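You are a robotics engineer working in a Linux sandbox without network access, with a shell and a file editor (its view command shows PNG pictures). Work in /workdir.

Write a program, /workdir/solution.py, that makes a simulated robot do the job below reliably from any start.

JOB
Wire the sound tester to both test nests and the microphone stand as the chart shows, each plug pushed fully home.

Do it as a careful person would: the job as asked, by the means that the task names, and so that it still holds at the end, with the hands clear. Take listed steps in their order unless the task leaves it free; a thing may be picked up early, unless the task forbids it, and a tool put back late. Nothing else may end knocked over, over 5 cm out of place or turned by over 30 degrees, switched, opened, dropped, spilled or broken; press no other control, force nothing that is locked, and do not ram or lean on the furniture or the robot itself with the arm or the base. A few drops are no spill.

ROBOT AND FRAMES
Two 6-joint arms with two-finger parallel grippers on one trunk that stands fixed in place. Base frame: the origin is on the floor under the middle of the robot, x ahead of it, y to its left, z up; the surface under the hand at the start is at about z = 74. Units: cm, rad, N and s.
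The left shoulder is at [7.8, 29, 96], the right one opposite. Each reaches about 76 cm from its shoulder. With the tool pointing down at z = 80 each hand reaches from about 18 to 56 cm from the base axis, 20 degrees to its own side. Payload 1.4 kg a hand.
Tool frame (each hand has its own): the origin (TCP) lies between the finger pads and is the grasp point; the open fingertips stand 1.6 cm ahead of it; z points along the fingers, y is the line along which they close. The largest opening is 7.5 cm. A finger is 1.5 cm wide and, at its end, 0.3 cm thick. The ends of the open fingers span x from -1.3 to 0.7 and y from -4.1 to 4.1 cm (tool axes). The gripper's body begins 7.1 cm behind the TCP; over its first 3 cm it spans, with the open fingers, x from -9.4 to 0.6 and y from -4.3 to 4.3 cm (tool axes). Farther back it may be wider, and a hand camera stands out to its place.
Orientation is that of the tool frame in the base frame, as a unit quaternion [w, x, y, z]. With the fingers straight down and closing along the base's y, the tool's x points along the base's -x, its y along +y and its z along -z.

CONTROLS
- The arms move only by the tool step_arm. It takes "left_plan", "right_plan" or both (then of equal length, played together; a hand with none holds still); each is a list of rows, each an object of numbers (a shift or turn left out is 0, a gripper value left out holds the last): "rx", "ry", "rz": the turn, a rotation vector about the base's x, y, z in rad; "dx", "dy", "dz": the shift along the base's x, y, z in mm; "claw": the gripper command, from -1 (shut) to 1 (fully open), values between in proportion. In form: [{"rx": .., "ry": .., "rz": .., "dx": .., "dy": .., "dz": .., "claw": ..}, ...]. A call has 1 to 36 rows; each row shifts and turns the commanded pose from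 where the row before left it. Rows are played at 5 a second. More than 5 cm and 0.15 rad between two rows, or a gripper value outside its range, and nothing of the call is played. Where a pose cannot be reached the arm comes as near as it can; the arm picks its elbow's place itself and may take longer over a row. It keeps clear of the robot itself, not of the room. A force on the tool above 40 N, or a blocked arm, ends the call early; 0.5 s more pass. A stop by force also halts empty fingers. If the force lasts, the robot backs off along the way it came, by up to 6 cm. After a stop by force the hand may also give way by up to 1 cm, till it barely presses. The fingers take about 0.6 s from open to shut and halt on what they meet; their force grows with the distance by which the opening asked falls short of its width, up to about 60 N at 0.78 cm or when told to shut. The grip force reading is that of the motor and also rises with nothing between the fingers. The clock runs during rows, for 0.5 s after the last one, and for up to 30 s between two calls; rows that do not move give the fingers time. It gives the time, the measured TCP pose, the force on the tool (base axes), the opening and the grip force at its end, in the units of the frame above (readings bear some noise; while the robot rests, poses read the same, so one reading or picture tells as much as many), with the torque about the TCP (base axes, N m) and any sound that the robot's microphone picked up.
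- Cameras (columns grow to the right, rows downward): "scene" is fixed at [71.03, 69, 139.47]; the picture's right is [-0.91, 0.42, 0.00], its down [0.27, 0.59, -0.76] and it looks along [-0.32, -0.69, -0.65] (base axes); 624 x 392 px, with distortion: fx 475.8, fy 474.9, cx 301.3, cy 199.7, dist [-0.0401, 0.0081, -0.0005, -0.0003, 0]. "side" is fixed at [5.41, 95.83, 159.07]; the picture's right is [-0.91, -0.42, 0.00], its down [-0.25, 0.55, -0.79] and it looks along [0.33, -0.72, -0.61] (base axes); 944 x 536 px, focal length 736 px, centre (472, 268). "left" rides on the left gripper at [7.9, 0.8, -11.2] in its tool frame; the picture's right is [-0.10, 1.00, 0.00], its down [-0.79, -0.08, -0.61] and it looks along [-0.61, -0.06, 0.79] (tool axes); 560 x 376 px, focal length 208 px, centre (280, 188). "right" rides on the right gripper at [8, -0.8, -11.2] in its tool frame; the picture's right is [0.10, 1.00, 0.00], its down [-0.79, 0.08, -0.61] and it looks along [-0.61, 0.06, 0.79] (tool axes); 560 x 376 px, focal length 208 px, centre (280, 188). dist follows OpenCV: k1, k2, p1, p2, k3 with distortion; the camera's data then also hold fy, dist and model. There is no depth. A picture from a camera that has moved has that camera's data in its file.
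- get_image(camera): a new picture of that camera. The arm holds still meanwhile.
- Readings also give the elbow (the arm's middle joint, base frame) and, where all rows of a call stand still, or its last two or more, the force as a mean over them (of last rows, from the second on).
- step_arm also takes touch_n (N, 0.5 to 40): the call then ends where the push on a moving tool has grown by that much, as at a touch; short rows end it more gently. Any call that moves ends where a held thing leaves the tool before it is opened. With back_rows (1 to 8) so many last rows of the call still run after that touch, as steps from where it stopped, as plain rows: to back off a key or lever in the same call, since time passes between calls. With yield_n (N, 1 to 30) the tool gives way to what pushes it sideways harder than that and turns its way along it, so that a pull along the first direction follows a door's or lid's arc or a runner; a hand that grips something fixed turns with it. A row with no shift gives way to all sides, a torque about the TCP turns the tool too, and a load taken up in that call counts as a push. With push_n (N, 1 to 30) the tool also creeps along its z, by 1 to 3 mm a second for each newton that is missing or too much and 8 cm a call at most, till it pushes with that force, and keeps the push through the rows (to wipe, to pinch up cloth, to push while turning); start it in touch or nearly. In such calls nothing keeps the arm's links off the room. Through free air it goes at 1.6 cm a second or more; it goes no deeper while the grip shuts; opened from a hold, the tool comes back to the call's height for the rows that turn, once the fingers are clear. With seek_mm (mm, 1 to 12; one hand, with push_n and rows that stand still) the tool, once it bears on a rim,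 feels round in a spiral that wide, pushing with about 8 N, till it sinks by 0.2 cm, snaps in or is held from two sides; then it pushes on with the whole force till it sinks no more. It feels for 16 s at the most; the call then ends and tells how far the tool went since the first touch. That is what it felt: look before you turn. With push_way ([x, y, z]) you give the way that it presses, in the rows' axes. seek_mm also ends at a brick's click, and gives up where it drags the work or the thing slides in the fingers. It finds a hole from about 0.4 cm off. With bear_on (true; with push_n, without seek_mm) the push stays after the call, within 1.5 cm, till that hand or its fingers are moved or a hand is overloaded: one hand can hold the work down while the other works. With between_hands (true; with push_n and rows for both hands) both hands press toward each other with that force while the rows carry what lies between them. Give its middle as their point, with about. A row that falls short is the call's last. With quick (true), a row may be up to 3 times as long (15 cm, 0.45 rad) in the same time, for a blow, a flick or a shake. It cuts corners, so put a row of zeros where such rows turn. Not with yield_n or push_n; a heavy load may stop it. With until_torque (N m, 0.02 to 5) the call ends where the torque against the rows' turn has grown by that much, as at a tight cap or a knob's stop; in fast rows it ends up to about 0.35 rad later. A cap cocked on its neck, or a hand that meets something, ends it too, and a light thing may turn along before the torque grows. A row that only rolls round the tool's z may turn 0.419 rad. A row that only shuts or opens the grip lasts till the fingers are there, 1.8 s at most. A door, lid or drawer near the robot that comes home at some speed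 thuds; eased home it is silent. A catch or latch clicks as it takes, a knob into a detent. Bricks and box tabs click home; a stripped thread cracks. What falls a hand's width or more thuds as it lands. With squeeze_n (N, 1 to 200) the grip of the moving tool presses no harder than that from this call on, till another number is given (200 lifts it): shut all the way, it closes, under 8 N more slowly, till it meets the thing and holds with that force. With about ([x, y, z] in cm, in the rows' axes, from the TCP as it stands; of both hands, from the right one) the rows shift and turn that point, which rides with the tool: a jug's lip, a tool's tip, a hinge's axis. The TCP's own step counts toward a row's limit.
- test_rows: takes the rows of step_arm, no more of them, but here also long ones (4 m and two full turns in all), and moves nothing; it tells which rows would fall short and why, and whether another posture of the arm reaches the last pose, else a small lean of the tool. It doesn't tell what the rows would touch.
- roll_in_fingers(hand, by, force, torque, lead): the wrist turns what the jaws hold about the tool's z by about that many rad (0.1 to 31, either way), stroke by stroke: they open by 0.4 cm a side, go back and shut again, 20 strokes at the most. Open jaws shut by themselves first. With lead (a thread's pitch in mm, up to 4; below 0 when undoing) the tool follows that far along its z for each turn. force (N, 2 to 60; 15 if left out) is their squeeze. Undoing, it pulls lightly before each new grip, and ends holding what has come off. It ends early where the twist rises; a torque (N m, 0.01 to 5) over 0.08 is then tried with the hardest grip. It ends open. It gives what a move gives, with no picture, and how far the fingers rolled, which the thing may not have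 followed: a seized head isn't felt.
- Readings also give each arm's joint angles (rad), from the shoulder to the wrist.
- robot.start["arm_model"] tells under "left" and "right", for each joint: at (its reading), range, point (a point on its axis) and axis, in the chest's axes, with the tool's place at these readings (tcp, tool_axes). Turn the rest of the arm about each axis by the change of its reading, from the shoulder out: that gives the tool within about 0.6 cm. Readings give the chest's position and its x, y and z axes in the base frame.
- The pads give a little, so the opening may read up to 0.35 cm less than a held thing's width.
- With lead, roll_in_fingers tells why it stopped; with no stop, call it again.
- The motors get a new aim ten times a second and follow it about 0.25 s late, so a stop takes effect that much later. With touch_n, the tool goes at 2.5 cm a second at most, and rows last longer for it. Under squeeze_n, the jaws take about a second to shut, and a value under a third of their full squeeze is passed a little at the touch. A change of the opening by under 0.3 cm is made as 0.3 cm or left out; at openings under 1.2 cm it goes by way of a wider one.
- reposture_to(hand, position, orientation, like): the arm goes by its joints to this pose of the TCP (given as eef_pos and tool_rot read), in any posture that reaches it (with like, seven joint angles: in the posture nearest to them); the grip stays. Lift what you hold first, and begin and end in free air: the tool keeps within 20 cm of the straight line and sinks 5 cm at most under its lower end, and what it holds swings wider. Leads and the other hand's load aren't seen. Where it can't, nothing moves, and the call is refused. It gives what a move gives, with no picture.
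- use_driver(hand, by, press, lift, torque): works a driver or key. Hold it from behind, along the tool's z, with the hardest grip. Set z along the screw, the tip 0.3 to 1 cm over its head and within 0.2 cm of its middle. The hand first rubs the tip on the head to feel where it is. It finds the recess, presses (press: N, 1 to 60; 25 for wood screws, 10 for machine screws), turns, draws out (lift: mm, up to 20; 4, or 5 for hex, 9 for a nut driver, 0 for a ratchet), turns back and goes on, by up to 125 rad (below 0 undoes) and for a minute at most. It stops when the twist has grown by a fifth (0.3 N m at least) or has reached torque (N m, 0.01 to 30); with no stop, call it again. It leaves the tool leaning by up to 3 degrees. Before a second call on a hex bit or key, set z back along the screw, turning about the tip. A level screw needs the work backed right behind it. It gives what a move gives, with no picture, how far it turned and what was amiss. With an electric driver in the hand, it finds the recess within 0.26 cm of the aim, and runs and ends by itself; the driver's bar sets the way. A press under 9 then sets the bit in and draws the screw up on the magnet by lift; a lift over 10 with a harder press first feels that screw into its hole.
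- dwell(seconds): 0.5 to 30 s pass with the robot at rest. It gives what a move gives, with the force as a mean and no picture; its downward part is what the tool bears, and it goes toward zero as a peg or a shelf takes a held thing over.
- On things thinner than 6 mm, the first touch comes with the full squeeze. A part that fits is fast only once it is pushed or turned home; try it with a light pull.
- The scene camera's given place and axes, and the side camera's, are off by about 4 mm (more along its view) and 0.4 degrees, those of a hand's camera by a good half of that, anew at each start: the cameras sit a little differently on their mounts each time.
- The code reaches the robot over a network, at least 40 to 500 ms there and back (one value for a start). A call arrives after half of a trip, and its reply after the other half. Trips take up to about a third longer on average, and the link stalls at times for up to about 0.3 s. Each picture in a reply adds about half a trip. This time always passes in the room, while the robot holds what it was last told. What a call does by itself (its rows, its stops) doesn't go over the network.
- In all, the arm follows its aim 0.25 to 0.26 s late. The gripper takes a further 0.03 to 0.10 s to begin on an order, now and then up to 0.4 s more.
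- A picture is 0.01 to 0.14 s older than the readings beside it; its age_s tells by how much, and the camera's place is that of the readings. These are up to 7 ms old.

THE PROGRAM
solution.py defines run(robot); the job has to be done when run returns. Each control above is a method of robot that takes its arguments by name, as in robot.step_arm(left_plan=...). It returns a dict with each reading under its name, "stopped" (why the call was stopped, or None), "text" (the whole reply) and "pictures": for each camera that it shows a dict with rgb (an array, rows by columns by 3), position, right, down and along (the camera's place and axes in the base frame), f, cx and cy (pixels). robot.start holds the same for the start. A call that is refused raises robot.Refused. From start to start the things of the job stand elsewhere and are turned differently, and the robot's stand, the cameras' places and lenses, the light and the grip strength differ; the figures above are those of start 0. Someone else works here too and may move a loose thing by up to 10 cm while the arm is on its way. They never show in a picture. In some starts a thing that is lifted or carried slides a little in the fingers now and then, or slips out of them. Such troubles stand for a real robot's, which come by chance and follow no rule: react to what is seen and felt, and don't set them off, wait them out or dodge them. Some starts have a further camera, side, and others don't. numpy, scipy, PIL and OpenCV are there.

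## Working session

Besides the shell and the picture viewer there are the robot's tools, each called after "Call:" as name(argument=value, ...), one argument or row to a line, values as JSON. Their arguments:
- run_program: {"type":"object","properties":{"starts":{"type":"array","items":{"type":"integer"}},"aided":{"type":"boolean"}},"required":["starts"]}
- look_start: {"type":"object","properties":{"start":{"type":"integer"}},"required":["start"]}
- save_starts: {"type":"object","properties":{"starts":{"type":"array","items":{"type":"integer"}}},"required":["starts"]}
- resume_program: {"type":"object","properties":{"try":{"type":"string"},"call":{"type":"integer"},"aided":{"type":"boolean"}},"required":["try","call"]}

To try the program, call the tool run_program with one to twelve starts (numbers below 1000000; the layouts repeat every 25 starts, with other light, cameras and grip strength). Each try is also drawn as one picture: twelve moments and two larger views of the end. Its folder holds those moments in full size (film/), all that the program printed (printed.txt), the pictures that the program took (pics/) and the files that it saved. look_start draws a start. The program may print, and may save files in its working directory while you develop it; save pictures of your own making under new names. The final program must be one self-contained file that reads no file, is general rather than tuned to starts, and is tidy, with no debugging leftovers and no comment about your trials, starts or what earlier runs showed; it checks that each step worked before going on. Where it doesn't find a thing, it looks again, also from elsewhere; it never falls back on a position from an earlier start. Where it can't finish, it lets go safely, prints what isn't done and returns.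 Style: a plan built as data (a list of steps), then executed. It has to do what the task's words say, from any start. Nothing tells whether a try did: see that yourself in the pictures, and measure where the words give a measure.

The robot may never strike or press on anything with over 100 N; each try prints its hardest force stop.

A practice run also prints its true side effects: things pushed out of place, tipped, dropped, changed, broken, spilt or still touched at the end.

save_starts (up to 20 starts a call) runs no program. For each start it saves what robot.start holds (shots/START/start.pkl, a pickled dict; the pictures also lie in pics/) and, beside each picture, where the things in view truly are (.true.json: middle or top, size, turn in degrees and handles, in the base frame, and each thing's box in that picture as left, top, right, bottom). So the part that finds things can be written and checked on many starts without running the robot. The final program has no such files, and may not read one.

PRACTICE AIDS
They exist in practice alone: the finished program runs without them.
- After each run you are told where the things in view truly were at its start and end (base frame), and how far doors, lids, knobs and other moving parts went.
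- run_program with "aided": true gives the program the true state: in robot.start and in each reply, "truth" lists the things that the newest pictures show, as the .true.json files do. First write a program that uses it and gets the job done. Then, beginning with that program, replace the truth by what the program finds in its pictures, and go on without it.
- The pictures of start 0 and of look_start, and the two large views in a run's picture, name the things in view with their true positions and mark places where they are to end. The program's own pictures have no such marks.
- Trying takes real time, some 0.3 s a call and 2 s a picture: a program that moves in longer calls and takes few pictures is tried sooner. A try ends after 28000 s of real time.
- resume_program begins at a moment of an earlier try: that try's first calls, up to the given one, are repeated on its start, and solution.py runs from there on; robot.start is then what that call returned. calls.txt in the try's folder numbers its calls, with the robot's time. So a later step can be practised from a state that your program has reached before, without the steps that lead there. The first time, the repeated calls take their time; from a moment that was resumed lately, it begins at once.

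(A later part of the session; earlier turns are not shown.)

```bash
cd /workdir && cat src/20_view.py src/30_station.py
```

```text
# ---------------------------------------------------------------- pictures

class View:
    """A picture with its camera; the columns of R are right, down and along."""

    def __init__(self, data):
        self.p = np.array(data["position"], float)
        self.R = Rotation.from_matrix(np.array([data["right"], data["down"], data["along"]]).T).as_matrix()
        self.K = np.array([[data["f"], 0, data["cx"] - 0.5], [0, data.get("fy", data["f"]), data["cy"] - 0.5],
                           [0, 0, 1.0]])
        self.dist = np.array(data.get("dist", np.zeros(5)), float)
        self.rgb = np.asarray(data["rgb"], np.float32)
        self.lab = cv2.cvtColor(self.rgb / 255, cv2.COLOR_RGB2Lab)
        self.free = np.ones(self.rgb.shape[:2], np.float32)
        self.maps, self.quality = {}, 0.0

    def project(self, points, p=None, R=None):
        local = (points - (self.p if p is None else p)) @ (self.R if R is None else R)
        depth = np.maximum(local[..., 2], 1e-3)
        x, y = np.clip(local[..., 0] / depth, -3, 3), np.clip(local[..., 1] / depth, -3, 3)
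        k1, k2, p1, p2, k3 = self.dist
        r = np.minimum(x * x + y * y, 1.0)
        gain = 1 + r * (k1 + r * (k2 + r * k3))
        x, y = x * gain + 2 * p1 * x * y + p2 * (r + 2 * x * x), y * gain + p1 * (r + 2 * y * y) + 2 * p2 * x * y
        return np.stack([x * self.K[0, 0] + self.K[0, 2], y * self.K[1, 1] + self.K[1, 2]], -1)

    def rays(self, pixels):
        flat = cv2.undistortPoints(np.reshape(pixels, (-1, 1, 2)).astype(float), self.K, self.dist)[:, 0]
        return unit(np.c_[flat, np.ones(len(flat))] @ self.R.T).reshape(np.shape(pixels)[:-1] + (3,))

    def sees(self, points):
        return sample(self.free, self.project(points)) > 0.99


def sample(image, pixels):
    """Interpolated values at pixels of any shape; zero outside the image."""
    flat = np.reshape(pixels, (-1, 2)).astype(np.float32)
    padded = np.pad(flat, ((0, 1024 - len(flat) % 1024), (0, 0))).reshape(-1, 1024, 2)
    values = cv2.remap(image, padded, None, cv2.INTER_LINEAR)
    return values.reshape((-1,) + image.shape[2:])[:len(flat)].reshape(np.shape(pixels)[:-1] + image.shape[2:])


def across(view, points, tangents):
    """Pixels of points on edges, and the edges' normals in the picture."""
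    pixels = view.project(points)
    along = unit(view.project(points + 0.05 * tangents) - pixels)
    return pixels, np.stack([along[:, 1], -along[:, 0]], -1)


def find_edges(view, pixels, normals, reach, contrast=None, spread=1.5):
    """Offset along each normal to the likeliest edge, and a weight for it.

    contrast is the expected direction of the colour step, or zero where it is unknown."""
    steps = np.arange(-reach - 1, reach + 1.01, 0.5)
    side = np.stack([-normals[:, 1], normals[:, 0]], -1)
    places = pixels[:, None] + steps[None, :, None] * normals[:, None]
    profile = np.mean([sample(view.lab, places + t * side[:, None]) for t in np.linspace(-spread, spread, 5)], 0)
    slope = ndimage.gaussian_filter1d(profile, 1.4, axis=1, order=1, mode="nearest") * 2
    strength = np.linalg.norm(slope, axis=2)
    if contrast is not None:
        strength = np.where(contrast.any(1)[:, None], np.einsum("nsc,nc->ns", slope, contrast), strength)
    peak = np.zeros(strength.shape, bool)
    peak[:, 2:-2] = (strength[:, 2:-2] >= strength[:, 1:-3]) & (strength[:, 2:-2] > strength[:, 3:-1])
    merit = np.where(peak, np.sqrt(np.maximum(strength, 0)) * np.exp(-0.7 * (steps / reach) ** 2), 0)
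    best, rows = np.clip(merit.argmax(1), 1, len(steps) - 2), np.arange(len(pixels))
    a, b, c = (strength[rows, best + i] for i in (-1, 0, 1))
    offset = steps[best] + np.clip(0.25 * (a - c) / np.minimum(a - 2 * b + c, -1e-6), -0.5, 0.5)
    clear = (sample(view.free, places[:, [0, -1]]) > 0.99).all(1)
    return offset, np.clip((b - 1.0) / 4.0, 0, 1) * (merit.max(1) > 0) * clear


def fit_edges(place, start, prior, information, pixels, normals, weights, scale):
    """Robust least squares for the parameters with which place() puts its pixels on the found edges."""
    x = start.copy()
    for _ in range(5):
        now = place(x)
        error = ((now - pixels) * normals).sum(1)
        jacobian = np.stack([((place(x + d) - now) * normals).sum(1) for d in 1e-4 * np.eye(len(x))], 1) / 1e-4
        w = weights / (1 + (error / scale) ** 2) ** 2
        normal = (jacobian.T * w) @ jacobian + information
        x = x - np.linalg.solve(normal, (jacobian.T * w) @ error + information @ (x - prior))
    return x, normal, ((place(x) - pixels) * normals).sum(1)


def tint(rgb):
    """Colour apart from brightness, and a little of the brightness."""
    total = rgb.sum(-1) + 40
    return np.stack([(rgb[..., 0] - rgb[..., 1]) / total, (rgb[..., 2] - (rgb[..., 0] + rgb[..., 1]) / 2) / total,
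                     0.1 * np.log(total)], -1).astype(np.float32)


# ---------------------------------------------------------------- the station

# Build of the station in cm. Origin: on the bench under the tester's middle socket.
BODIES = {  # lowest corner, highest corner, colour
    "nest 1": ((-3.0, 15.8, 0.1), (16.0, 28.2, 4.2), (55, 95, 160)),
    "tester": ((-3.0, -12.0, 0.1), (19.4, 12.0, 4.8), (180, 185, 182)),
    "nest 2": ((-3.0, -28.2, 0.1), (16.0, -15.8, 4.2), (215, 120, 40)),
    "stand": ((-3.0, -37.1, 0.1), (11.9, -31.3, 4.2), (55, 55, 60)),
}
SPEAKERS = [((6.3, y - 5.3, 4.2), (15.3, y + 5.3, 9.0)) for y in (22.0, -22.0)]
SOCKETS = {  # body, place along the row, colour
    "nest 1 AUDIO": ("nest 1", 24.6, "white"), "nest 1 POWER": ("nest 1", 19.4, "red"),
    "tester POWER 1": ("tester", 9.0, "red"), "tester AUDIO 1": ("tester", 4.5, "white"),
    "tester AUDIO 2": ("tester", 0.0, "white"), "tester POWER 2": ("tester", -4.5, "red"),
    "tester MIC": ("tester", -9.0, "yellow"), "nest 2 POWER": ("nest 2", -19.4, "red"),
    "nest 2 AUDIO": ("nest 2", -24.6, "white"), "stand MIC": ("stand", -34.2, "yellow"),
}
FRONT, RING_RADIUS, BEVEL = -3.0, 1.12, 0.28
BENCH = 74.0  # about, above the floor
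PAINT = {"red": (190, 55, 55), "white": (225, 225, 222), "yellow": (220, 185, 50), "bench": (40, 85, 72)}


def socket_place(name):
    body, y, _ = SOCKETS[name]
    return np.array([0.0, y, BODIES[body][1][2]])


def ground_height(points, margin=0.0, seated=()):
    """Height of what stands under points: the bench, the station's bodies, or the plugs in the seated sockets."""
    height = np.zeros(np.shape(points)[:-1])
    plugs = [(socket_place(name) - [0.7, 1.5, 0], socket_place(name) + [0.7, 1.5, 5.0]) for name in seated]
    for low, high, *_ in list(BODIES.values()) + SPEAKERS + plugs:
        over = ((points[..., :2] > np.subtract(low[:2], margin)) & (points[..., :2] < np.add(high[:2], margin))).all(-1)
        height = np.maximum(height, over * high[2])
    return height


def cast(origin, rays):
    """Distance to, and colour of, what each ray meets on the bare station; NaN colour where unknown."""
    rays = np.where(np.abs(rays) < 1e-9, 1e-9, rays)
    distance = np.where(rays[..., 2] < 0, -origin[2] / rays[..., 2], 1e3)
    spot = origin + rays * distance[..., None]
    on_bench = (np.abs(spot[..., 0] + 6) < 26) & (np.abs(spot[..., 1] + 3) < 37)
    colour = np.where(on_bench[..., None], PAINT["bench"], np.nan)
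    for low, high, paint in list(BODIES.values()) + [(*s, (np.nan,) * 3) for s in SPEAKERS]:
        a, b = (low - origin) / rays, (high - origin) / rays
        enter = np.minimum(a, b)
        near = enter.max(-1)
        hit = (near < np.maximum(a, b).min(-1)) & (near > 0) & (near < distance)
        distance = np.where(hit, near, distance)
        colour[hit] = np.where(enter[hit].argmax(-1) == 2, 1.0, 0.7)[:, None] * paint
    spot = origin + rays * distance[..., None]
    for name, (_, _, paint) in SOCKETS.items():
        colour[np.linalg.norm(spot - socket_place(name), axis=-1) < RING_RADIUS] = PAINT[paint]
    return distance, colour


def station_edges(eye):
    """Points along the bodies' rounded edges and the sockets' rings, their tangents, and how far each is trusted."""
    points, tangents, outward = [], [], []
    for low, high, _ in BODIES.values():
        core = np.array([low, high]) + [[BEVEL], [-BEVEL]]
        for axis, count in enumerate((18, 24, 9)):
            u, v = (axis + 1) % 3, (axis + 2) % 3
            for i, j, t in np.ndindex(2, 2, count):
                point, out = np.zeros((2, 3))
                point[[axis, u, v]] = np.interp(t, (-1, count), core[:, axis]), core[i, u], core[j, v]
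                out[[u, v]] = 2 * i - 1, 2 * j - 1
                points.append(point)
                tangents.append(np.eye(3)[axis])
                outward.append(out / np.sqrt(2))
    grazing = unit(np.cross(tangents, np.array(points) - eye))
    lean = (grazing * outward).sum(1, keepdims=True)
    outline = np.abs(lean) > 0.707
    keep = outline[:, 0] | (np.array(outward)[:, 2] > 0)
    trust = list(np.where(outline[:, 0], 0.5, 0.2)[keep])
    points = list((points + BEVEL * np.where(outline, grazing * np.sign(lean), outward))[keep])
    tangents = list(np.array(tangents)[keep])
    for name in SOCKETS:
        for angle in np.arange(20) * np.pi / 10:
            points.append(socket_place(name) + RING_RADIUS * heading(angle))
            tangents.append(heading(angle + np.pi / 2))
            trust.append(1.0)
    return np.array(points), np.array(tangents), np.array(trust)


def visible_edges(view):
    """The station's edges in sight, with the colour step that each should show."""
    points, tangents, trust = station_edges(view.p)
    rays = points - view.p
    keep = view.sees(points) & (cast(view.p, unit(rays))[0] > np.linalg.norm(rays, axis=1) - 1.0)
    points, tangents, trust = points[keep], tangents[keep], trust[keep]
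    if len(points) < 20:
        return None
    pixels, normals = across(view, points, tangents)
    sides = np.stack([cast(view.p, view.rays(pixels + s * normals))[1] for s in (-1.0, 1.0)])
    lab = cv2.cvtColor(np.nan_to_num(sides).astype(np.float32) / 255, cv2.COLOR_RGB2Lab)
    step = lab[1] - lab[0]
    telling = ~np.isnan(sides).any((0, 2)) & (np.linalg.norm(step[:, 1:], axis=1) + 0.5 * abs(step[:, 0]) > 20)
    return points, tangents, trust, unit(step) * telling[:, None]


def aim_by_colour(view, reach):
    """Turn the camera so that the station's painted areas fall where the picture has them."""
    size = np.array(view.free.shape[::-1]) // 2
    margin = reach // 2
    grid = np.stack(np.meshgrid(*(np.arange(-margin, n + margin) * 2 + 0.5 for n in size)), -1)
    model = tint(cast(view.p, view.rays(grid))[1])
    known = (~np.isnan(model[..., 0])).astype(np.float32)
    free = (cv2.resize(view.free, size, interpolation=cv2.INTER_AREA) > 0.99).astype(np.float32)
    seen = tint(cv2.resize(view.rgb, size, interpolation=cv2.INTER_AREA))
    best = (-np.inf, None)
    for roll in np.arange(-2, 3) * reach * 0.0015:
        spin = cv2.getRotationMatrix2D(tuple(view.K[:2, 2] / 2 + margin), np.degrees(roll), 1)
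        a, mask = (cv2.warpAffine(m, spin, known.shape[::-1]) for m in (np.nan_to_num(model), known))
        score = masked_match(a, mask, seen, free)
        row, column = np.unravel_index(score.argmax(), score.shape)
        if score.max() > best[0]:
            best = (score.max(), np.array([-(row - margin) * 2 / view.K[0, 0], (column - margin) * 2 / view.K[0, 0], roll]))
    view.R = view.R @ turn(best[1])
    return best[0]


def masked_match(large, large_mask, small, small_mask):
    """Normalised correlation of two masked colour images at each place of the small one in the large."""
    def slide(a, b):
        return cv2.matchTemplate(np.float32(a), np.float32(b), cv2.TM_CCORR)
    count = np.maximum(slide(large_mask, small_mask), 1)
    cross = spread_a = spread_b = 0
    for c in range(3):
        a, b = large[..., c] * large_mask, small[..., c] * small_mask
        sum_a, sum_b = slide(a, small_mask), slide(large_mask, b)
        cross = cross + slide(a, b) - sum_a * sum_b / count
        spread_a = spread_a + slide(a * large[..., c], small_mask) - sum_a ** 2 / count
        spread_b = spread_b + slide(large_mask, b * small[..., c]) - sum_b ** 2 / count
    return cross / np.sqrt(np.maximum(spread_a, 1) * np.maximum(spread_b, 1))


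def register(view, pivot, covariance, reaches, by_colour=False):
    """Fit the camera's pose to the station's edges.

    Gives the share of edges found, the change (a shift, and a turn about pivot) and its covariance."""
    p0, R0 = view.p, view.R
    if by_colour:
        aim_by_colour(view, 40)
    first_turn = turn_between(R0, view.R)
    x = np.r_[p0 - pivot - turn(first_turn) @ (p0 - pivot), first_turn]

    def pose(x):
        change = turn(x[3:])
        return pivot + x[:3] + change @ (p0 - pivot), change @ R0

    for reach in reaches:
        edges = visible_edges(view)
        if edges is None:
            return 0.0, x, covariance
        points, tangents, trust, contrast = edges
        pixels, normals = across(view, points, tangents)
        offset, weights = find_edges(view, pixels, normals, reach, contrast)
        x, normal, error = fit_edges(lambda x: view.project(points, *pose(x)), x, np.zeros(6), np.linalg.inv(covariance),
                                     pixels + offset[:, None] * normals, normals, weights * trust,
                                     0.35 * reach + 0.3)
        view.p, view.R = pose(x)
    return np.mean((np.abs(error) < 1.0) & (weights > 0)), x, np.linalg.inv(normal)


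def find_station(view):
    """Move a view from the base frame into the station's; gives the base's place and heading there, or None."""
    def grid(xs, ys):
        return np.stack(np.broadcast_arrays(xs[:, None], ys[None], 4.4), -1)

    area, around = grid(np.arange(5, 95, 0.5), np.arange(-80, 80, 0.5)), grid(np.arange(-20, 20, 0.5), np.arange(-44, 44, 0.5))
    area = area + UP * BENCH
    seen, free = tint(sample(view.rgb, view.project(area))), np.float32(view.sees(area))

    def match(angle, eye):
        spots, eye = around @ turn(UP * angle), eye @ turn(UP * angle)
        model = tint(cast(eye, unit(spots - eye))[1])
        known = np.float32(~np.isnan(model[..., 0]) & (np.abs(spots[..., 0] - 2) < 13))
        score = masked_match(seen, free, np.nan_to_num(model), known)
        score *= (cv2.matchTemplate(free, known, cv2.TM_CCORR).clip(0) / known.sum()) ** 0.3
        return score.max(), angle, area[np.unravel_index(score.argmax(), score.shape)] - around[0, 0]

    p, R, fits = view.p, view.R, []
    rough = max((match(angle, UP * 1000) for angle in (-0.25, 0, 0.25)), key=lambda guess: guess[0])[2]
    guesses = sorted((match(angle, p - rough) for angle in np.radians(np.arange(-24, 25, 3))), key=lambda guess: -guess[0])
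    for (_, angle, origin), by_colour in itertools.product(guesses[:3], (False, True)):
        view.p, view.R = (p - origin) @ turn(UP * angle), turn(-UP * angle) @ R
        doubt = np.diag([1.5, 1.5, 0.8, 0.03, 0.03, 0.06]) ** 2
        fits.append((register(view, np.zeros(3), doubt, (8, 5, 3, 2, 2), by_colour)[0], view.p, view.R))
    view.quality, view.p, view.R = max(fits, key=lambda fit: fit[0])
    base = view.R @ R.T
    angle = np.arctan2(base[1, 0], base[0, 0])
    return np.r_[turn(UP * angle) @ (view.p @ base - p), angle] if view.quality > 0.65 else None


def hole_contrast(view, socket):
    """How much darker than its ring the middle of a socket is: about 1 if it is empty, 0 if a plug covers it."""
    middles = socket_place(socket) + [(x, y, 0) for x, y in itertools.product(np.linspace(-0.2, 0.2, 5), repeat=2)]
    rings = middles[:, None] + 0.65 * np.array([heading(angle) for angle in np.arange(12) * np.pi / 6])
    ring, middle = (np.log(sample(view.rgb, view.project(points))[..., 0] + 15) for points in (rings, middles))
    return float((np.sort(ring)[:, 1] - middle).max() * view.sees(middles).all())
```

```bash
cd /workdir && cat src/35_plugs.py; cat exp/dbg.py; cat exp/sweep.py; cat att.py; cat cl.py; cat v.py; ls runs 2>/dev/null | tail -5; ls
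```

```text
# ---------------------------------------------------------------- plugs

PLUG_RADIUS = {"red": 0.6, "white": 0.6, "yellow": 0.7}
PIN_LENGTH = {"red": 1.0, "white": 1.4, "yellow": 3.0}
PIN_RADIUS = {"red": 0.27, "white": 0.18, "yellow": 0.32}
BODY_LENGTH, RELIEF_LENGTH, CABLE_LENGTH = 3.0, 1.0, 34.0


@dataclass
class Plug:
    colour: str
    nose: np.ndarray  # middle of the body's front face
    way: np.ndarray  # in which the pin points
    score: float = 0.0

    def at(self, along):
        return self.nose + np.multiply.outer(along, self.way)

    @property
    def middle(self):
        return self.at(-BODY_LENGTH / 2)

    @property
    def body(self):
        return self.at(np.linspace(0, -BODY_LENGTH, 7))

    @property
    def tip(self):
        return self.at(PIN_LENGTH[self.colour])

    @property
    def aside(self):
        return unit(np.cross(UP, self.way))

    @property
    def dip(self):
        """The angle by which the pin points down."""
        return -np.arcsin(self.way[2])

    def moved(self, p, R):
        return Plug(self.colour, p + R @ self.nose, R @ self.way, self.score)


def paint_map(view, colour):
    """For each pixel, how like the bench or a lead of this colour it is, from 0 to 1."""
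    if colour not in view.maps:
        rgb = cv2.GaussianBlur(view.rgb, (0, 0), 0.6)
        red, blue = np.moveaxis(tint(rgb)[..., :2], -1, 0)
        if colour == "bench":
            like = np.minimum((-red - 0.015) / 0.03, (0.09 - blue) / 0.03)
        elif colour == "red":
            like = np.minimum((red + 0.02) / 0.26, (blue + 0.36) / 0.1)
        elif colour == "yellow":
            like = np.minimum((-blue - 0.06) / 0.16, (0.24 - red) / 0.08)
        else:
            size = int(np.clip(4.0 * view.K[0, 0] / view.p[2], 21, 61)) | 1
            level = np.log(np.minimum(rgb[..., 0], 1.15 * rgb[..., 2]) + 20)
            ground = cv2.morphologyEx(level, cv2.MORPH_OPEN, np.ones((size, size)))
            top = cv2.dilate(level, np.ones((size // 4, size // 4)))
            like = np.minimum((level - ground) / np.maximum(top - ground, 0.45) * 1.6 - 0.35,
                              (0.17 - np.hypot(red, blue)) / 0.07)
        view.maps[colour] = np.float32(np.clip(like, 0, 1))
    return view.maps[colour]


def lead_map(view, colour):
    """Evidence for a lead of this colour, from -0.5 to 0.5; none where the gripper or another lead is in the way."""
    if ("lead", colour) not in view.maps:
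        others = np.max([paint_map(view, other) for other in ("red", "yellow") if other != colour], 0)
        hidden = np.maximum(1 - view.free, cv2.dilate(others, np.ones((2, 2))) * (1 - paint_map(view, colour)))
        view.maps["lead", colour] = paint_map(view, colour) * (1 - hidden) + 0.5 * hidden - 0.5
    return view.maps["lead", colour]


def plug_likeness(view, colour, noses, ways):
    """How well a plug at each of these poses matches the picture: about 1 for a plug in clear view."""
    radius, pin = PLUG_RADIUS[colour], PIN_LENGTH[colour]
    sideways = unit(np.cross(ways, noses - view.p))

    def share(alongs, offsets):
        s, t = (m.ravel()[:, None, None] for m in np.meshgrid(alongs, offsets))
        return 0.5 + sample(lead_map(view, colour), view.project(noses + s * ways + t * sideways)).mean(0)

    body = np.linspace(-2.75, -0.25, 6)
    filled = np.minimum(np.minimum(share(body, [0.25 - radius]), share(body, [radius - 0.25])), share(body, [0]))
    ends = share([-2.75, -0.25], [0.25 - radius, radius - 0.25])
    flanks = share(body, [-radius - 0.25, radius + 0.25])
    shoulders = share([0.45, -3.7], [-0.6, 0.6])
    behind = share([-3.5, -3.8], [-0.2, 0, 0.2]) + share([-4.4, -4.8], [0])
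    ahead = share([0.5, 0.8], [-0.22, 0, 0.22]) + share([pin + 0.4, pin + 0.8], [0])
    return filled * (0.3 + 0.5 * ends - 0.35 * flanks - 0.35 * shoulders + 0.125 * (behind - ahead))


def plug_outline(plug, eye):
    """Points on a plug's outline as seen from eye, their tangents, and the directions out of the plug."""
    radius, ray = PLUG_RADIUS[plug.colour], unit(plug.middle - eye)
    side = unit(np.cross(plug.way, ray))
    back = np.cross(plug.way, side) * np.sign(plug.way @ ray)
    outline = []
    for sign in (-1, 1):
        outline += [(plug.at(s) + sign * radius * side, plug.way, sign * side) for s in np.linspace(-2.7, -0.3, 9)]
        for along, out in ((0, 1), (-BODY_LENGTH, -1)):
            for share in (0.62, 0.72, 0.82):
                rim = sign * share * side + out * np.sqrt(1 - share ** 2) * back
                outline.append((plug.at(along) + radius * rim, np.cross(plug.way, rim), out * plug.way))
    return (np.array(m) for m in zip(*outline))


def fit_plug(views, plug, reaches):
    """Move the plug till its outline lies on the pictures' edges. With one view, its height and dip stay."""
    colour = cv2.cvtColor(np.float32([[PAINT[plug.colour], PAINT["bench"]]]) / 255, cv2.COLOR_RGB2Lab)[0]
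    doubt = np.array([0.3, 0.3, 0.3, 0.15, 0.25] if len(views) > 1 else [0.3, 0.3, 0.001, 0.15, 0.001])

    def change(x):
        R = turn(x[3] * UP) @ turn(x[4] * plug.aside)
        return plug.middle + x[:3] - R @ plug.middle, R

    def edges(view, reach):
        p, R = change(x)
        points, tangents, outward = plug_outline(plug, (view.p - p) @ R)
        pixels, normals = across(view, p + points @ R.T, tangents @ R.T)
        normals *= np.sign(((view.project(p + (points + 0.1 * outward) @ R.T) - pixels) * normals).sum(1))[:, None]
        offset, weights = find_edges(view, pixels, normals, reach, np.tile(unit(colour[1] - colour[0]), (len(points), 1)), 0.5)
        return points, pixels + offset[:, None] * normals, normals, weights

    def place(x):
        p, R = change(x)
        return np.concatenate([view.project(p + points @ R.T) for view, points in zip(views, outlines)])

    x = np.zeros(5)
    for reach in reaches:
        outlines, *found = zip(*(edges(view, reach) for view in views))
        pixels, normals, weights = map(np.concatenate, found)
        x, _, error = fit_edges(place, x, np.zeros(5), np.diag(doubt ** -2.0), pixels, normals, weights, 0.35 * reach + 0.3)
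    return plug.moved(*change(x)), np.mean((np.abs(error) < 1.2) & (weights > 0))


def sighting(view, plug):
    """The plug in a new view, at its known height and dip; None if it is no longer about where it was."""
    def at_height(seen):
        return view.p + (seen.middle - view.p) * (plug.middle - view.p)[2] / (seen.middle - view.p)[2]

    seen = min(find_plugs(view, [plug.colour]), key=lambda seen: np.linalg.norm(at_height(seen) - plug.middle), default=None)
    if seen is None or np.linalg.norm(at_height(seen) - plug.middle) > 2.0 or seen.way @ plug.way < 0.6:
        return None
    way = turn(plug.dip * seen.aside) @ seen.way
    return fit_plug([view], Plug(plug.colour, at_height(seen) + way * BODY_LENGTH / 2, way, seen.score), (3, 2, 2))[0]


def in_depth(views, sightings):
    """A plug's pose in space from its sightings in two views."""
    rays = unit(np.array([plug.middle - view.p for view, plug in zip(views, sightings)]))
    lengths = np.linalg.lstsq(rays.T * [1, -1], views[1].p - views[0].p, rcond=None)[0]
    middle, way = views[0].p + lengths[0] * rays[0], unit(sightings[0].way + sightings[1].way)
    return fit_plug(views, replace(sightings[0], nose=middle + way * BODY_LENGTH / 2, way=way), (4, 3, 2, 2))[0]


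def line_gap(a, b):
    """Least distance between two sets of points."""
    return np.linalg.norm(a[:, None] - b[None], axis=2).min()


def find_plugs(view, colours=tuple(PLUG_RADIUS)):
    """The plugs that lie on the bench."""
    return [plug for colour in colours for plug in plugs_of_colour(view, colour)]


def plugs_of_colour(view, colour):
    radius = PLUG_RADIUS[colour]
    thickness = cv2.distanceTransform(np.uint8(paint_map(view, colour) * view.free > 0.5), cv2.DIST_L2, 5)
    rows, columns = np.nonzero((thickness > 1.5) & (thickness >= cv2.dilate(thickness, np.ones((3, 3)))))
    if len(rows) == 0:
        return []
    rays = view.rays(np.c_[columns, rows])
    distance = cast(view.p - UP * radius, rays)[0]
    seeds, width = view.p + rays * distance[:, None], thickness[rows, columns] * distance / view.K[0, 0]
    ring = seeds[:, None] + 1.8 * np.array([heading(angle) for angle in np.arange(16) * np.pi / 8])
    keep = ((width > 0.33) & (width < 2.0) & (rays[:, 2] < -0.3) & (np.abs(seeds[:, :2] - [-12, 0]) < [28, 60]).all(1)
            & (np.abs(seeds[:, 2] - radius) < 0.2) & (ground_height(seeds) == 0)
            & (sample(paint_map(view, "bench") + 0.5 * (1 - view.free), view.project(ring)).mean(1) > 0.3))
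    seeds = seeds[keep][np.unique(np.round(seeds[keep] / 0.4), axis=0, return_index=True)[1]]
    ways = np.repeat([heading(angle) for angle in np.arange(36) * np.pi / 18], 7, axis=0)
    leads = ways * np.tile(np.linspace(0.6, 2.4, 7), 36)[:, None]
    guesses = []
    for seed in seeds:
        scores = plug_likeness(view, colour, seed + leads, ways)
        guesses.append(Plug(colour, seed + leads[scores.argmax()], ways[scores.argmax()], scores.max()))
    plugs = []
    for guess in sorted(guesses, key=lambda plug: -plug.score):
        if guess.score > 0.35 and all(line_gap(guess.body, plug.body) > 0.8 for plug in plugs):
            plug, edges = fit_plug([view], guess, (3, 2, 2))
            plug.score = plug_likeness(view, colour, plug.nose[None], plug.way[None])[0] * min(edges + 0.1, 1)
            if plug.score > 0.35 and all(line_gap(plug.body, other.body) > 0.8 for other in plugs):
                plugs.append(plug)
    return plugs


def rear_corners(view, mount, held, shifts):
    """For each shift of a held plug along its axis, how clearly its body ends there, dark between the fingers."""
    def light(along, side):
        points = held.at(shifts - BODY_LENGTH + along) + [0, side * (PLUG_RADIUS[held.colour] - 0.15), 0]
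        return np.log(sample(view.lab, view.project(points, *mount))[:, 0] + 10)

    return np.mean([light(-reach, side) - light(reach, side) for side in (-1, 1) for reach in (0.06, 0.12, 0.2)], 0)


import pickle, time
np.set_printoptions(precision=2,suppress=True,linewidth=220)
LOG=open('out.txt','w')
def log(*a): print(*a,file=LOG,flush=True)
SPY=None
def things(r):
    t=r.get('truth',[]); return t['things'] if isinstance(t,dict) else t
class Spy:
    def __init__(s,robot):
        s.r=robot; s.start=robot.start; s.Refused=robot.Refused; s.n=0; s.truth=things(robot.start); s.time=0; s.last=robot.start; s.keep=[]; s.calls=[]
        sp=[x for x in s.truth if 'speaker' in x['name']]
        s.o=np.array([sp[0]['centre'][0]-10.8,sp[0]['centre'][1]-22 if sp[0]['centre'][1]>5 else sp[0]['centre'][1]+22,74.]) if sp else None
    def __getattr__(s,k):
        def f(**kw):
            r=getattr(s.r,k)(**kw); s.n+=1
            if r.get('stopped'): log('STOP',s.n,r['stopped'][:110])
            s.calls.append((s.n,k,kw,{a:b for a,b in r.items() if a not in ('pictures','truth','text')}))
            if s.n%20==0: pickle.dump(s.calls,open('calls.pkl','wb'))
            for l in r['text'].split('\n'):
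                if 'stops so far' in l: continue
                if not l.startswith(('left','right','chest','time')) and k!='get_image': log('     TEXT',s.n,l[:200])
                elif 'heard' in l: log('     TEXT',s.n,k,l[:200])
            if k=='get_image': s.truth=things(r); s.pic=s.n
            else: s.last=r; s.time=r['time']
            return r
        return f
def spy(robot):
    global SPY
    SPY=Spy(robot); look=Rig.look
    def spied(self,arm,loaded=False):
        v=SPY.view=look(self,arm,loaded); SPY.keep.append(dict(n=SPY.n,arm=arm.name,p=v.p,R=v.R,q=v.quality,opening=arm.opening,mount=arm.mount,pose=arm.pose,truth=SPY.truth,o=SPY.o,errors=arm.errors,joints=arm.q))
        if len(SPY.keep)%10==0: pickle.dump(SPY.keep,open('keep.pkl','wb'))
        return v
    Rig.look=spied
    return SPY
def true_near(colour,point):
    T=[dict(x,c=np.array(x['centre'])-SPY.o) for x in SPY.truth if x['name']==colour+' plug'] if SPY.o is not None else []
    return min(T,key=lambda x:np.linalg.norm(x['c']-point),default=None)
def centre(p): return p.at((PIN_LENGTH[p.colour]-4)/2)
def check_plug(p):
    yaw=np.degrees(np.arctan2(-p.way[1],-p.way[0])); t=true_near(p.colour,centre(p))
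    s='#%d %s(%.1f,%.1f,%d)%.2f'%(SPY.pic,p.colour[0],*p.nose[:2],yaw,p.score)
    if t: s+=' err %s %d tilt %d'%(centre(p)-t['c'],(yaw-t['yaw']-90+90)%180-90,t['tilt'])+' est %.1f'%(90-np.degrees(p.dip))
    return s
def check_leads(job):
    return '#%d '%SPY.pic+' | '.join(l.colour[0]+' '+' '.join('-' if p is None else '(%.0f,%.0f,%d)%.1f'%(*p.nose[:2],np.degrees(np.arctan2(-p.way[1],-p.way[0])),p.score) for p in l.loose) for l in job.leads if l.loose)
def check_held(ins,view):
    p,R=ins.arm.pose_in(view); est=ins.held.moved(p,R); t=true_near(est.colour,centre(est))
    s='#%d sh %.2f e%.0f op %.2f rd %s F %s rot %s'%(SPY.pic,ins.shift,ins.corners[-1].max(),ins.arm.opening,ins.offset(),(ins.axes@SPY.last[ins.arm.name+'_force']).round(),(ins.axes@np.degrees(turn_between(ins.R,R))).round(1))
    if t: s+=' | true-est %s tilt %d'%(ins.axes@(t['c']-centre(est)),t['tilt'])
    return s
def in_hand(job,arm,held,name,edge=None,gap=0):
    v=SPY.view; p,R=arm.pose_in(v); t=true_near(held.colour,centre(held.moved(p,R))); true=held
    if t:
        flat=unit(np.cross(UP,R[:,1])); flat*=np.sign(flat@R[:,0]); a=np.radians(t['tilt'])
        way=R.T@(np.sin(a)*flat-np.cos(a)*UP)
        if name=='after': way=held.way
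        way=unit(way*[1,0,1]); c=R.T@(t['c']-p); c[1]=0
        true=Plug(held.colour,c-way*(PIN_LENGTH[held.colour]-4)/2,way)
    log('     %s #%d q%.2f %s beta %.1f (%.1f) mid %s (%s) op %.2f'%(name,SPY.pic,v.quality,held.colour[0],-np.degrees(true.dip),-np.degrees(held.dip),true.middle[::2],held.middle[::2],arm.opening),*(['edge',(R.T@(edge-p))[::2],'F',(R.T@SPY.last[arm.name+'_force']).round(),'gap %.2f'%gap] if edge is not None else []))
def finish(job):
    pickle.dump(SPY.calls,open('calls.pkl','wb'))
    pickle.dump(SPY.keep,open('keep.pkl','wb')); job.picture('scene')
    log('END t=%.0f'%SPY.time,[(l.sockets,len(l.seated)) for l in job.leads if l.loose])
    if SPY.o is not None: log(*['%s%s t%d'%(x['name'][0],np.array(x['centre'])-SPY.o,x['tilt']) for x in SPY.truth if 'plug' in x['name']])


import json
MODEL=json.loads('{"left": {"at": [0.46286, 0.15272, 0.0, 1.51146, 1.47812, 1.5619, 0.4592], "range": [[-2.58309, 3.01942], [-1.53589, 2.05949], [0.0, 0.0], [0.03491, 3.05433], [-1.53589, 1.53589], [0.03491, 3.10669], [-2.05949, 2.05949]], "point": [[6.0, 30.0, -4.09], [7.79, 29.1, 0.0], [7.79, 29.1, 0.0], [11.38, 27.31, 26.09], [33.71, 16.17, 29.78], [37.24, 14.41, 22.38], [33.69, 16.14, 18.85]], "axis": [[0.0, 0.0, -1.0], [0.4466, 0.8947, 0.0], [0.0, 0.0, 0.0], [0.4466, 0.8947, 0.0], [0.4466, 0.8947, 0.0], [0.8947, -0.4466, -0.0007], [0.0046, 0.0077, 1.0]], "slides": [false, false, false, false, false, false, false], "tcp": [29.23, 16.06, 5.77], "tool_axes": [[-1.0, 0.0037, 0.0045], [0.0037, 1.0, -0.0077], [-0.0046, -0.0077, -1.0]]}, "right": {"at": [0.7765, 0.30229, 0.0, 1.36467, 1.46695, 1.55928, 0.76428], "range": [[-2.58309, 3.01942], [-1.53589, 2.05949], [0.0, 0.0], [0.03491, 3.05433], [-1.53589, 1.53589], [0.03491, 3.10669], [-2.05949, 2.05949]], "point":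 [[6.0, -30.0, -4.09], [7.42, -28.6, 0.0], [7.42, -28.6, 0.0], [13.03, -23.09, 25.2], [30.84, -5.59, 28.82], [33.7, -2.79, 21.45], [30.87, -5.51, 17.89]], "axis": [[0.0, 0.0, 1.0], [-0.7008, 0.7134, 0.0], [0.0, 0.0, 0.0], [-0.7008, 0.7134, 0.0], [-0.7008, 0.7134, 0.0], [-0.7133, -0.7008, -0.0077], [-0.0026, 0.0136, -0.9999]], "slides": [false, false, false, false, false, false, false], "tcp": [26.44, -5.38, 4.8], "tool_axes": [[-0.9999, -0.0123, 0.0024], [-0.0123, 0.9998, 0.0136], [-0.0026, 0.0136, -0.9999]]}}')
def make_plan(job):
    def state():
        for lead in job.leads[:3]:
            lead.seated, lead.loose = list(lead.sockets), []
        w=lambda x,y,a: Plug('white',np.array([x,y,.6]),-heading(np.radians(a)),.9)
        lead = job.leads[3]
        lead.seated, lead.loose = ['tester AUDIO 2'], [w(-16,-14,25)]
        job.leads[4].loose=[w(-20,7,-30),w(-13,1,132)]
        lead.failures['nest 2 AUDIO'] = 1
        for arm in job.arms: job.settle(arm)
        return True
    return [Step("find the tester", partial(job.locate_station), vital=True), Step("state", state),
        *[Step(f"calibrate the {arm.name} arm", partial(job.calibrate, arm)) for arm in job.arms],
        Step("j", partial(job.join, job.leads[3], False)), Step("c", job.check_sockets)]
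spy0=spy
def spy(robot):
    s=spy0(robot); log(list(robot.start))
    st=dict(robot.start); st.update(robot.dwell(seconds=.5)); st.setdefault('arm_model',MODEL); st['pictures']={}
    for c in ('left','right','scene'):
        r=robot.get_image(camera=c); st['pictures'].update(r['pictures'])
    s.n=4; s.start=st; sp=[x for x in things(r) if 'speaker' in x['name']]
    s.o=np.array([sp[0]['centre'][0]-10.8,sp[0]['centre'][1]-22 if sp[0]['centre'][1]>5 else sp[0]['centre'][1]+22,74.])
    return s
"att.py run [starts|-] [all]: one line for each attempt that wasn't clean"
import glob,re,sys,math
for d in sorted(glob.glob('runs/*%s_start*'%sys.argv[1]),key=lambda d:int(d.split('start')[1])):
    st=d.split('start')[1]
    if len(sys.argv)>2 and sys.argv[2]!='-' and st not in sys.argv[2].split(','): continue
    clean=0
    for b in open(d+'/out.txt').read().split('== ')[1:]:
        L=b.split('\n'); name=L[0].split(' t=')[0].replace('tester','T').replace('nest ','N').replace('AUDIO','A').replace('POWER','P').replace(' ','')
        s=''
        for x in L:
            m=re.match(r' +(roll|relocate) (\w)\w+ (\S+) (\w+) #(\d+) \w\((.*?)\)',x)
            if m:
                s+='%s%s%s%s #%s (%s)'%('REL '*(m.group(1)!='roll'),m.group(2),m.group(3).replace('0.0',''),'P'*(m.group(4)=='True'),m.group(5),m.group(6)); t=re.search(r'est (\d+)',x); s+=' t'+t.group(1) if t else ''
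                if '->' in x:
                    v=[float(v) for v in re.findall(r'-?[\d.]+',x.split('->')[1])]; s+='>(%.0f,%.0f,%.0f)'%(v[0],v[1],math.degrees(math.atan2(-v[4],-v[3])))
            m=re.match(r' +above.*crowd (\S+)',x)
            if m and float(m.group(1))>.08: s+=' cr'+m.group(1)
            m=re.match(r' +contact \[(.*?)\]',x)
            if m: v=[float(v) for v in m.group(1).split()]; s+=' c%.1f'%v[2]+('/%.1f'%math.hypot(*v[:2]))*(math.hypot(*v[:2])>.45)
            m=re.match(r' +shut (\S+)',x)
            if m: s+=' o'+m.group(1)
            m=re.match(r' +pressed.*beta (\S+).*gap (\S+)',x)
            if m: s+=' b%.0fg%.1f'%(float(m.group(1)),float(m.group(2)))
        T=re.findall(r'sh (\S+) e(\d+)(?:.*true-est \[(.*?)\] tilt (\d+))?',b)
        pk=b.count('peck'); ok='snapped True' in b; f=re.findall(r'snapped \w+ (\d+)',b)
        if len(T)>1: s+=' |sh%s e%s'%T[1][:2]+(' x%s t%s'%(T[1][2].split()[0],T[1][3]) if T[1][2] else '')+' pk%d'%pk+(' F'+f[0] if f else '')
        ev=[re.sub(r'stopped in row|the force on the tool passed its limit at|\(the readings.*|the plug |the fingers ','',x.strip())[:44] for x in L if 'SETBACK' in x or x.startswith('STOP') or ('TEXT' in x and 'snap' not in x and 'stopped' not in x)]
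        if ok and pk<4 and not ev and len(sys.argv)<4 and int(f[0])<25: clean+=1; continue
        print(st,name,s,'OK' if ok else '',';'.join(ev[:3]).replace('SETBACK','!'))
    print(st,'clean',clean)
"cl.py run start from to: calls"
import pickle,numpy as np,sys
np.set_printoptions(precision=2,suppress=True,linewidth=200)
C=pickle.load(open('runs/%s_start%s/calls.pkl'%tuple(sys.argv[1:3]),'rb'))
for n,k,kw,r in C[int(sys.argv[3])-1:int(sys.argv[4])]:
    if k=='step_arm':
        a='left' if 'left_plan' in kw else 'right'
        rows=kw[a+'_plan']; s=np.array([[x.get(c,0) for c in ('dx','dy','dz')] for x in rows]).sum(0)/10
        print(n,a[0],len(rows),s.round(1),np.round(r[a+'_eef_pos'],1),np.round(r[a+'_force']),np.array(r[a+'_joint angles'])[[0,1,3,4,5,6]],r[a+'_opening'])
    elif k!='get_image': print(n,k)
"view pictures: v.py cols scale [cx0,y0,x1,y1] run:start:n[,n..] ...   (picture at or before call n; suffix + for the first after)"
import sys,glob,os
from mont import *
def pics(d):
    F=sorted((int(os.path.basename(f).split('_')[0]),f) for f in glob.glob(d+'/pics/*.png')); F=[f for k,f in F if k]
    N=[int(l.split()[0]) for l in open(d+'/calls.txt') if 'get_image' in l]
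    return list(zip(N,F))
if __name__=='__main__':
  fs=[]; a=sys.argv[3:]; crop=None
  if a[0].startswith('c'): crop=tuple(map(int,a[0][1:].split(','))); a=a[1:]
  for x in a:
    run,st,ns=x.split(':'); P=pics(sorted(glob.glob('runs/*%s_start%s'%(run,st)))[-1])
    for n in ns.split(','):
        k,f=[p for p in P if p[0]>int(n[:-1])][0] if n[-1]=='+' else [p for p in P if p[0]<=int(n)][-1]
        im=cv2.imread(f)
        if crop: im=im[crop[1]:crop[3],crop[0]:crop[2]].copy()
        cv2.putText(im,'%s:%d %s'%(st,k,f.split('_')[-1][0]),(3,13),0,.45,(255,0,255),1); fs.append(im)
  mont(fs,int(sys.argv[1]),float(sys.argv[2]))
019_start112
019_start113
019_start116
019_start117
019_start121
__pycache__
a1.py
a10.py
a11.py
a12.py
a13.py
a14.py
a15.py
a16.py
a17.py
a18.py
a19.py
a2.py
a20.py
a21.py
a22.py
a23.py
a24.py
a25.py
a26.py
a27.py
a28.py
a29.py
a3.py
a30.py
a31.py
a32.py
a33.py
a34.py
a35.py
a36.py
a37.py
a38.py
a4.py
a5.py
a6.py
a7.py
a8.py
a9.py
att.py
blk.py
cam.py
cl.py
dev.py
exp
ins.py
kin.py
mk.sh
mont.py
pics
pk.py
rolls.py
runs
shots
solution.py
src
src_011
src_013
src_015
src_016
src_017
src_019
start0
tmp
v.py
```

```bash
cd /workdir && python3 att.py 019 | cut -c1-260; grep -h "^END" runs/019_*/out.txt
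```

```text
100 N2P r #115 (-28.8,-15.4,15) t91 c0.3 o1.05  
100 clean 10
101 TP1 l0.3 #245 (-12.5,21.2,1) t90  ! isn't where it was
101 TP1 REL l0.6 #257 (-12.5,21.2,1) t90>(-22,20,0)  ! isn't where it was
101 TP1 REL l0.9 #269 (-12.5,21.2,1) t90>(-22,20,0)  ! isn't where it was
101 TA2 r #331 (-25.5,-1.6,34) t90 c0.2 o1.03  
101 clean 10
102 N2P r #141 (-29.2,-19.0,-14) t89 c0.6 o1.04  
102 N2A r-0.3 #418 (-24.7,-7.8,4) t88 c0.3 o1.07  
102 N2A r #440 (-17.4,-16.5,28) t91 c-0.1 o1.07 b29g0.0 |sh0.13 e16 x-0.19 t3 pk6 F18 OK 
102 N1A l #599 (-22.7,1.9,-4) t76 c-0.1 o1.08 b18g0.6 b18g0.6 b17g0.7 b18g0.7 b18g0.6 b18g0.6  ! won't tilt in the fingers
102 N1A l #664 (-21.5,9.9,-2) t62 c-0.1  ! can't get down to the plug
102 N1A l-0.3 #678 (-21.6,9.9,-2) t62 c-0.0  ! can't get down to the plug
102 N1A l #692 (-21.5,9.9,-2) t62 c-0.1  ! can't get down to the plug
102 N1A l-0.3 #707 (-21.5,9.9,-2) t62 c-0.1  ! can't get down to the plug
102 N1A l #721 (-21.5,9.8,-6) t71 c-0.1 o1.08 b21g0.7 b21g0.6 b22g0.7 b21g0.7 b21g0.7 b21g0.7  ! won't tilt in the fingers
102 N1A l #782 (-21.3,6.6,46) t72 c-0.2 o1.06 b18g0.7 b18g0.6 b18g0.6 b18g0.6 b18g0.6 b18g0.6  ! won't tilt in the fingers
102 N1A l #843 (-18.6,3.8,19) t63 c-0.1  ! can't get down to the plug
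102 N1A l-0.3 #858 (-18.6,3.8,20) t64 c-0.0  ! can't get down to the plug
102 unplugTA1  o1.10  TEXT 880 heard: pop
102 TA1 l #892 (-23.7,13.3,-26) t73 c-0.1 o1.06 b29g0.4 b34g0.2 b34g0.2 b34g0.2 b34g0.3 b34g0.2  ! won't tilt in the fingers
102 TA1 l #953 (-21.3,3.4,99) t90 c-0.0 o1.06 b24g0.0 |sh0.30 e16 x-0.27 t7 pk12 F18 OK STOP 1083  10 (left hand):  40 N 
102 N1A l #1098 (-10.8,8.7,-76) t90 c0.1 o1.07 b19g0.7 b19g0.6 b21g0.7 b22g0.7 b22g0.8 b22g0.7  ! won't tilt in the fingers
102 N1A l-0.3 #1161 (-20.4,9.6,-7) t88 c-0.0 o1.09 b16g0.7 b18g0.7 b19g0.7 b20g0.7 b20g0.7 b20g0.7  ! won't tilt in the fingers
102 N1A l #1224 (-20.9,5.8,8) t88 c-0.1 o1.08 b13g0.7 b15g0.7 b16g0.7 b15g0.7 b15g0.7 b15g0.7  ! won't tilt in the fingers
102 N1A l #1287 (-20.8,1.4,17) t88 c-0.1 o1.07 b12g0.7 b15g0.7 b15g0.7 b15g0.7 b26g0.4 b26g0.3  ! won't tilt in the fingers
102 N1A l-0.3 #1350 (-21.0,8.0,11) t89 c-0.1 o1.07 b14g0.6 b14g0.6 b18g0.7 b21g0.6 b21g0.8 b21g0.7  ! won't tilt in the fingers
102 clean 9
103 clean 10
105 standMIC r #15 (-14.9,-27.9,2) t89 c-0.2 o1.34 b30g-0.0 |sh0.03 e14 x0.09 t1 pk1 F18 OK STOP 57  10 (right hand):  40 N 
105 clean 9
109 TA2 l #316 (-28.8,2.3,17) t90  ! isn't where it was
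109 N2A r-0.3 #383 (-24.4,3.7,-2) t80 c0.1 o1.07 b27g0.1 |sh-0.12 e15 x-0.04 t8 pk5 F15 OK 
109 N1A l #520 (-13.5,-5.2,10) t73 c-0.2 o1.07 b24g0.2 b23g0.1 |sh-0.25 e16 x-0.27 t9 pk10 F18 OK 
109 clean 8
111 standMIC r #18 (-23.2,-22.3,25) t86 c-0.2 o1.30 b33g-0.1 |sh0.00 e17 x-0.29 t3 pk0  ! is held too near its nose
111 standMIC r #58 (-20.9,-33.5,57) t90  ! isn't where it was
111 standMIC r-0.3 #70 (-20.9,-33.4,57) t90  ! isn't where it was
111 standMIC r #93 (-21.2,-29.6,48) t89  ! isn't where it was
111 standMIC r-0.3 #106 (-21.2,-29.6,51) t90  ! isn't where it was
111 standMIC REL r-0.3P #129 (-21.0,-33.3,59) t90>(-20,-38,57) c-0.1 o1.33  
111 standMIC r #147 (-19.8,-37.1,56) t80  ! isn't where it was
111 clean 10
112 TMIC REL r #100 (-22.4,-35.2,16) t87>(-20,-22,14) c-0.1 o1.31  
112 N2P r #189 (-14.1,-12.0,-22) t85 cr0.25 c0.1 o1.07 b8g0.6 b8g0.5 b9g0.6 b9g0.6 b13g0.6 b17g0.5  ! won't tilt in the fingers
112 N2P r #260 (-19.0,-11.8,-11) t81 cr0.21 c-0.2/0.7 o1.08 b11g0.6 b12g0.6 b12g0.9 b12g0.9 b13g0.8 b13g0.8  ! won't tilt in the fingers
112 N2P r #324 (-19.8,-15.8,-4) t80 cr0.29 c-0.2 o1.07 b11g0.7 b11g0.6 b11g0.7 b13g0.6 b15g0.9 b15g0.9  ! won't tilt in the fingers
112 TP2 l #395 (-18.6,-10.6,-20) t70 cr0.30 c-0.1 o1.06 b30g0.3 b30g0.3 b34g0.1 |sh-0.42 e17 x0.22 t2 pk4 F12 OK 
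112 N2P l0.3 #493 (-9.3,-6.7,-35) t58 c-0.1  ! can't get down to the plug
112 N2P REL r0.6 #510 (-9.1,-6.9,-36) t58>(-20,-16,14)  ! isn't where it was
112 N2P REL r0.9 #524 (-9.2,-6.9,-36) t59>(-20,-16,14)  ! isn't where it was
112 N2A REL l #699 (-22.4,-2.1,0) t90>(-18,-16,29) c-0.1 o1.06  
112 N2P REL l0.6 #861 (-9.0,-7.0,-41) t64>(-20,-16,14) c-0.1  ! can't get down to the plug
112 N2P REL r-0.3P #880 (-9.0,-7.0,-40) t66>(-16,-8,-14)  ! isn't where it was
112 N2P REL l0.9 #894 (-9.0,-7.0,-39) t64>(-20,-16,14) c-0.0 o1.06  
112 unplugTP2  o1.09  TEXT 924 heard: pop;STOP 926  16 (left hand):  45 N ;!  16 (left hand):  45 N 
112 N2P l #1000 (-9.6,1.9,-72) t90 c-0.2 o1.06 b22g0.3 b22g0.3 b22g0.3 b22g0.3 b22g0.7 b23g0.6  ! won't tilt in the fingers
112 N2P r-0.3 #1066 (-18.9,-14.9,-10) t90 c-0.1 o1.08 b24g0.5 b25g0.5 b25g0.5 b26g0.5 b25g0.4 b25g0.4  ! won't tilt in the fingers
112 N2P r #1132 (-16.3,-7.6,-41) t91 c-0.2 o1.08 b18g0.3 b19g0.3 b19g0.7 b19g0.6 b18g0.4 b20g0.3  ! won't tilt in the fingers
112 N2P l #1201 (-18.7,-15.1,-16) t90 c-0.1 o1.08 b18g0.3 b18g0.4 b19g0.4 b19g0.4 b19g0.3 b19g0.3  ! won't tilt in the fingers
112 N2P r-0.3 #1268 (-18.5,-11.2,-43) t92 c-0.1 o1.07 b22g0.3 b24g0.3 b23g0.2 b23g0.2 b24g0.3 b24g0.3  ! won't tilt in the fingers
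112 N2P REL rP #1338 (-18.8,-14.5,-17) t90>(-17,-8,-14) c-0.2 o1.06  
112 clean 10
113 N1P l #233 (-16.2,29.8,-10) t90 c-0.0 o1.06 b16g0.7 b17g0.6 b26g0.3 b28g0.3 b30g0.2 b36g0.1 |sh0.23 e18 x0.15 t5 pk4 F12 OK 
113 TP1 l #332 (-15.3,23.8,-7) t90 c-0.1 o1.06 b9g0.6 b10g0.6 b10g0.5 b12g0.5 b19g0.5 b19g0.5  ! won't tilt in the fingers
113 TA2 l #446 (-27.4,-4.3,19) t91 c0.3 o1.06 b19g0.6 b20g0.6 b20g0.6 b21g0.6 b21g0.6 b21g0.6  ! won't tilt in the fingers
113 N1A   
113 N1A   
113 unplugTA1  o1.08  TEXT 703 heard: pop
113 N1A l #726 (-21.2,15.2,2) t87 c-0.1 o1.06 b24g0.3 b23g0.3 b24g0.3 b24g0.2 b24g0.3 b25g0.2  ! won't tilt in the fingers
113 TA1 l #791 (-5.8,3.5,-131) t97 c-0.1  ! can't get down to the plug
113 clean 10
116 TMIC REL r0.3 #70 (-12.5,-32.0,-11) t91>(-17,-14,-29) c-0.0 o1.30  
116 N2P r #141 (-25.4,-19.2,-26) t90 c-0.2 o1.06 b32g0.1  STOP 161  10 (right hand):  44 N ;!  10 (right hand):  44 N ;STOP 164  5 (right hand):  45 N 
116 clean 10
117 N2A r #335 (-13.0,2.9,-29) t78 c-0.2 o1.06 b28g0.0 |sh-0.02 e18 x0.05 t0 pk2 F30  ! doesn't snap in
117 TA1 l #473 (-28.2,8.9,25) t88 c-0.1 o1.04 b30g0.1 |sh0.33 e17 x0.18 t1 pk2 F30  ! doesn't snap in
117 TA1 l #539 (-22.2,17.7,-13) t88 c-0.1 o1.08 b29g0.2 b30g0.2 |sh0.00 e16 x-0.18 t0 pk1 F30  ! doesn't snap in;TEXT 611 the left forearm leant on something;TEXT 613 the left forearm leant on something
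117 TA1 l0.3 #622 (-9.9,0.2,25) t90  ! isn't where it was
117 TA1 l0.3 #635 (-8.0,7.4,9) t36  ! isn't where it was
117 TA1 REL l0.6 #654 (-9.9,0.1,24) t91>(-20,8,0) c-0.1 o1.04  
117 N1A REL l0.6 #748 (-8.1,6.6,-27) t91>(-20,8,-14) c-0.1 o1.04  
117 clean 10
121 N2P r #116 (-27.5,-21.1,4) t90 c0.4 o1.07  
121 clean 10
END t=898 []
END t=936 []
END t=2410 []
END t=1020 []
END t=831 []
END t=1285 []
END t=1305 []
END t=2541 []
END t=1572 []
END t=1026 []
END t=1356 []
END t=1022 []
```

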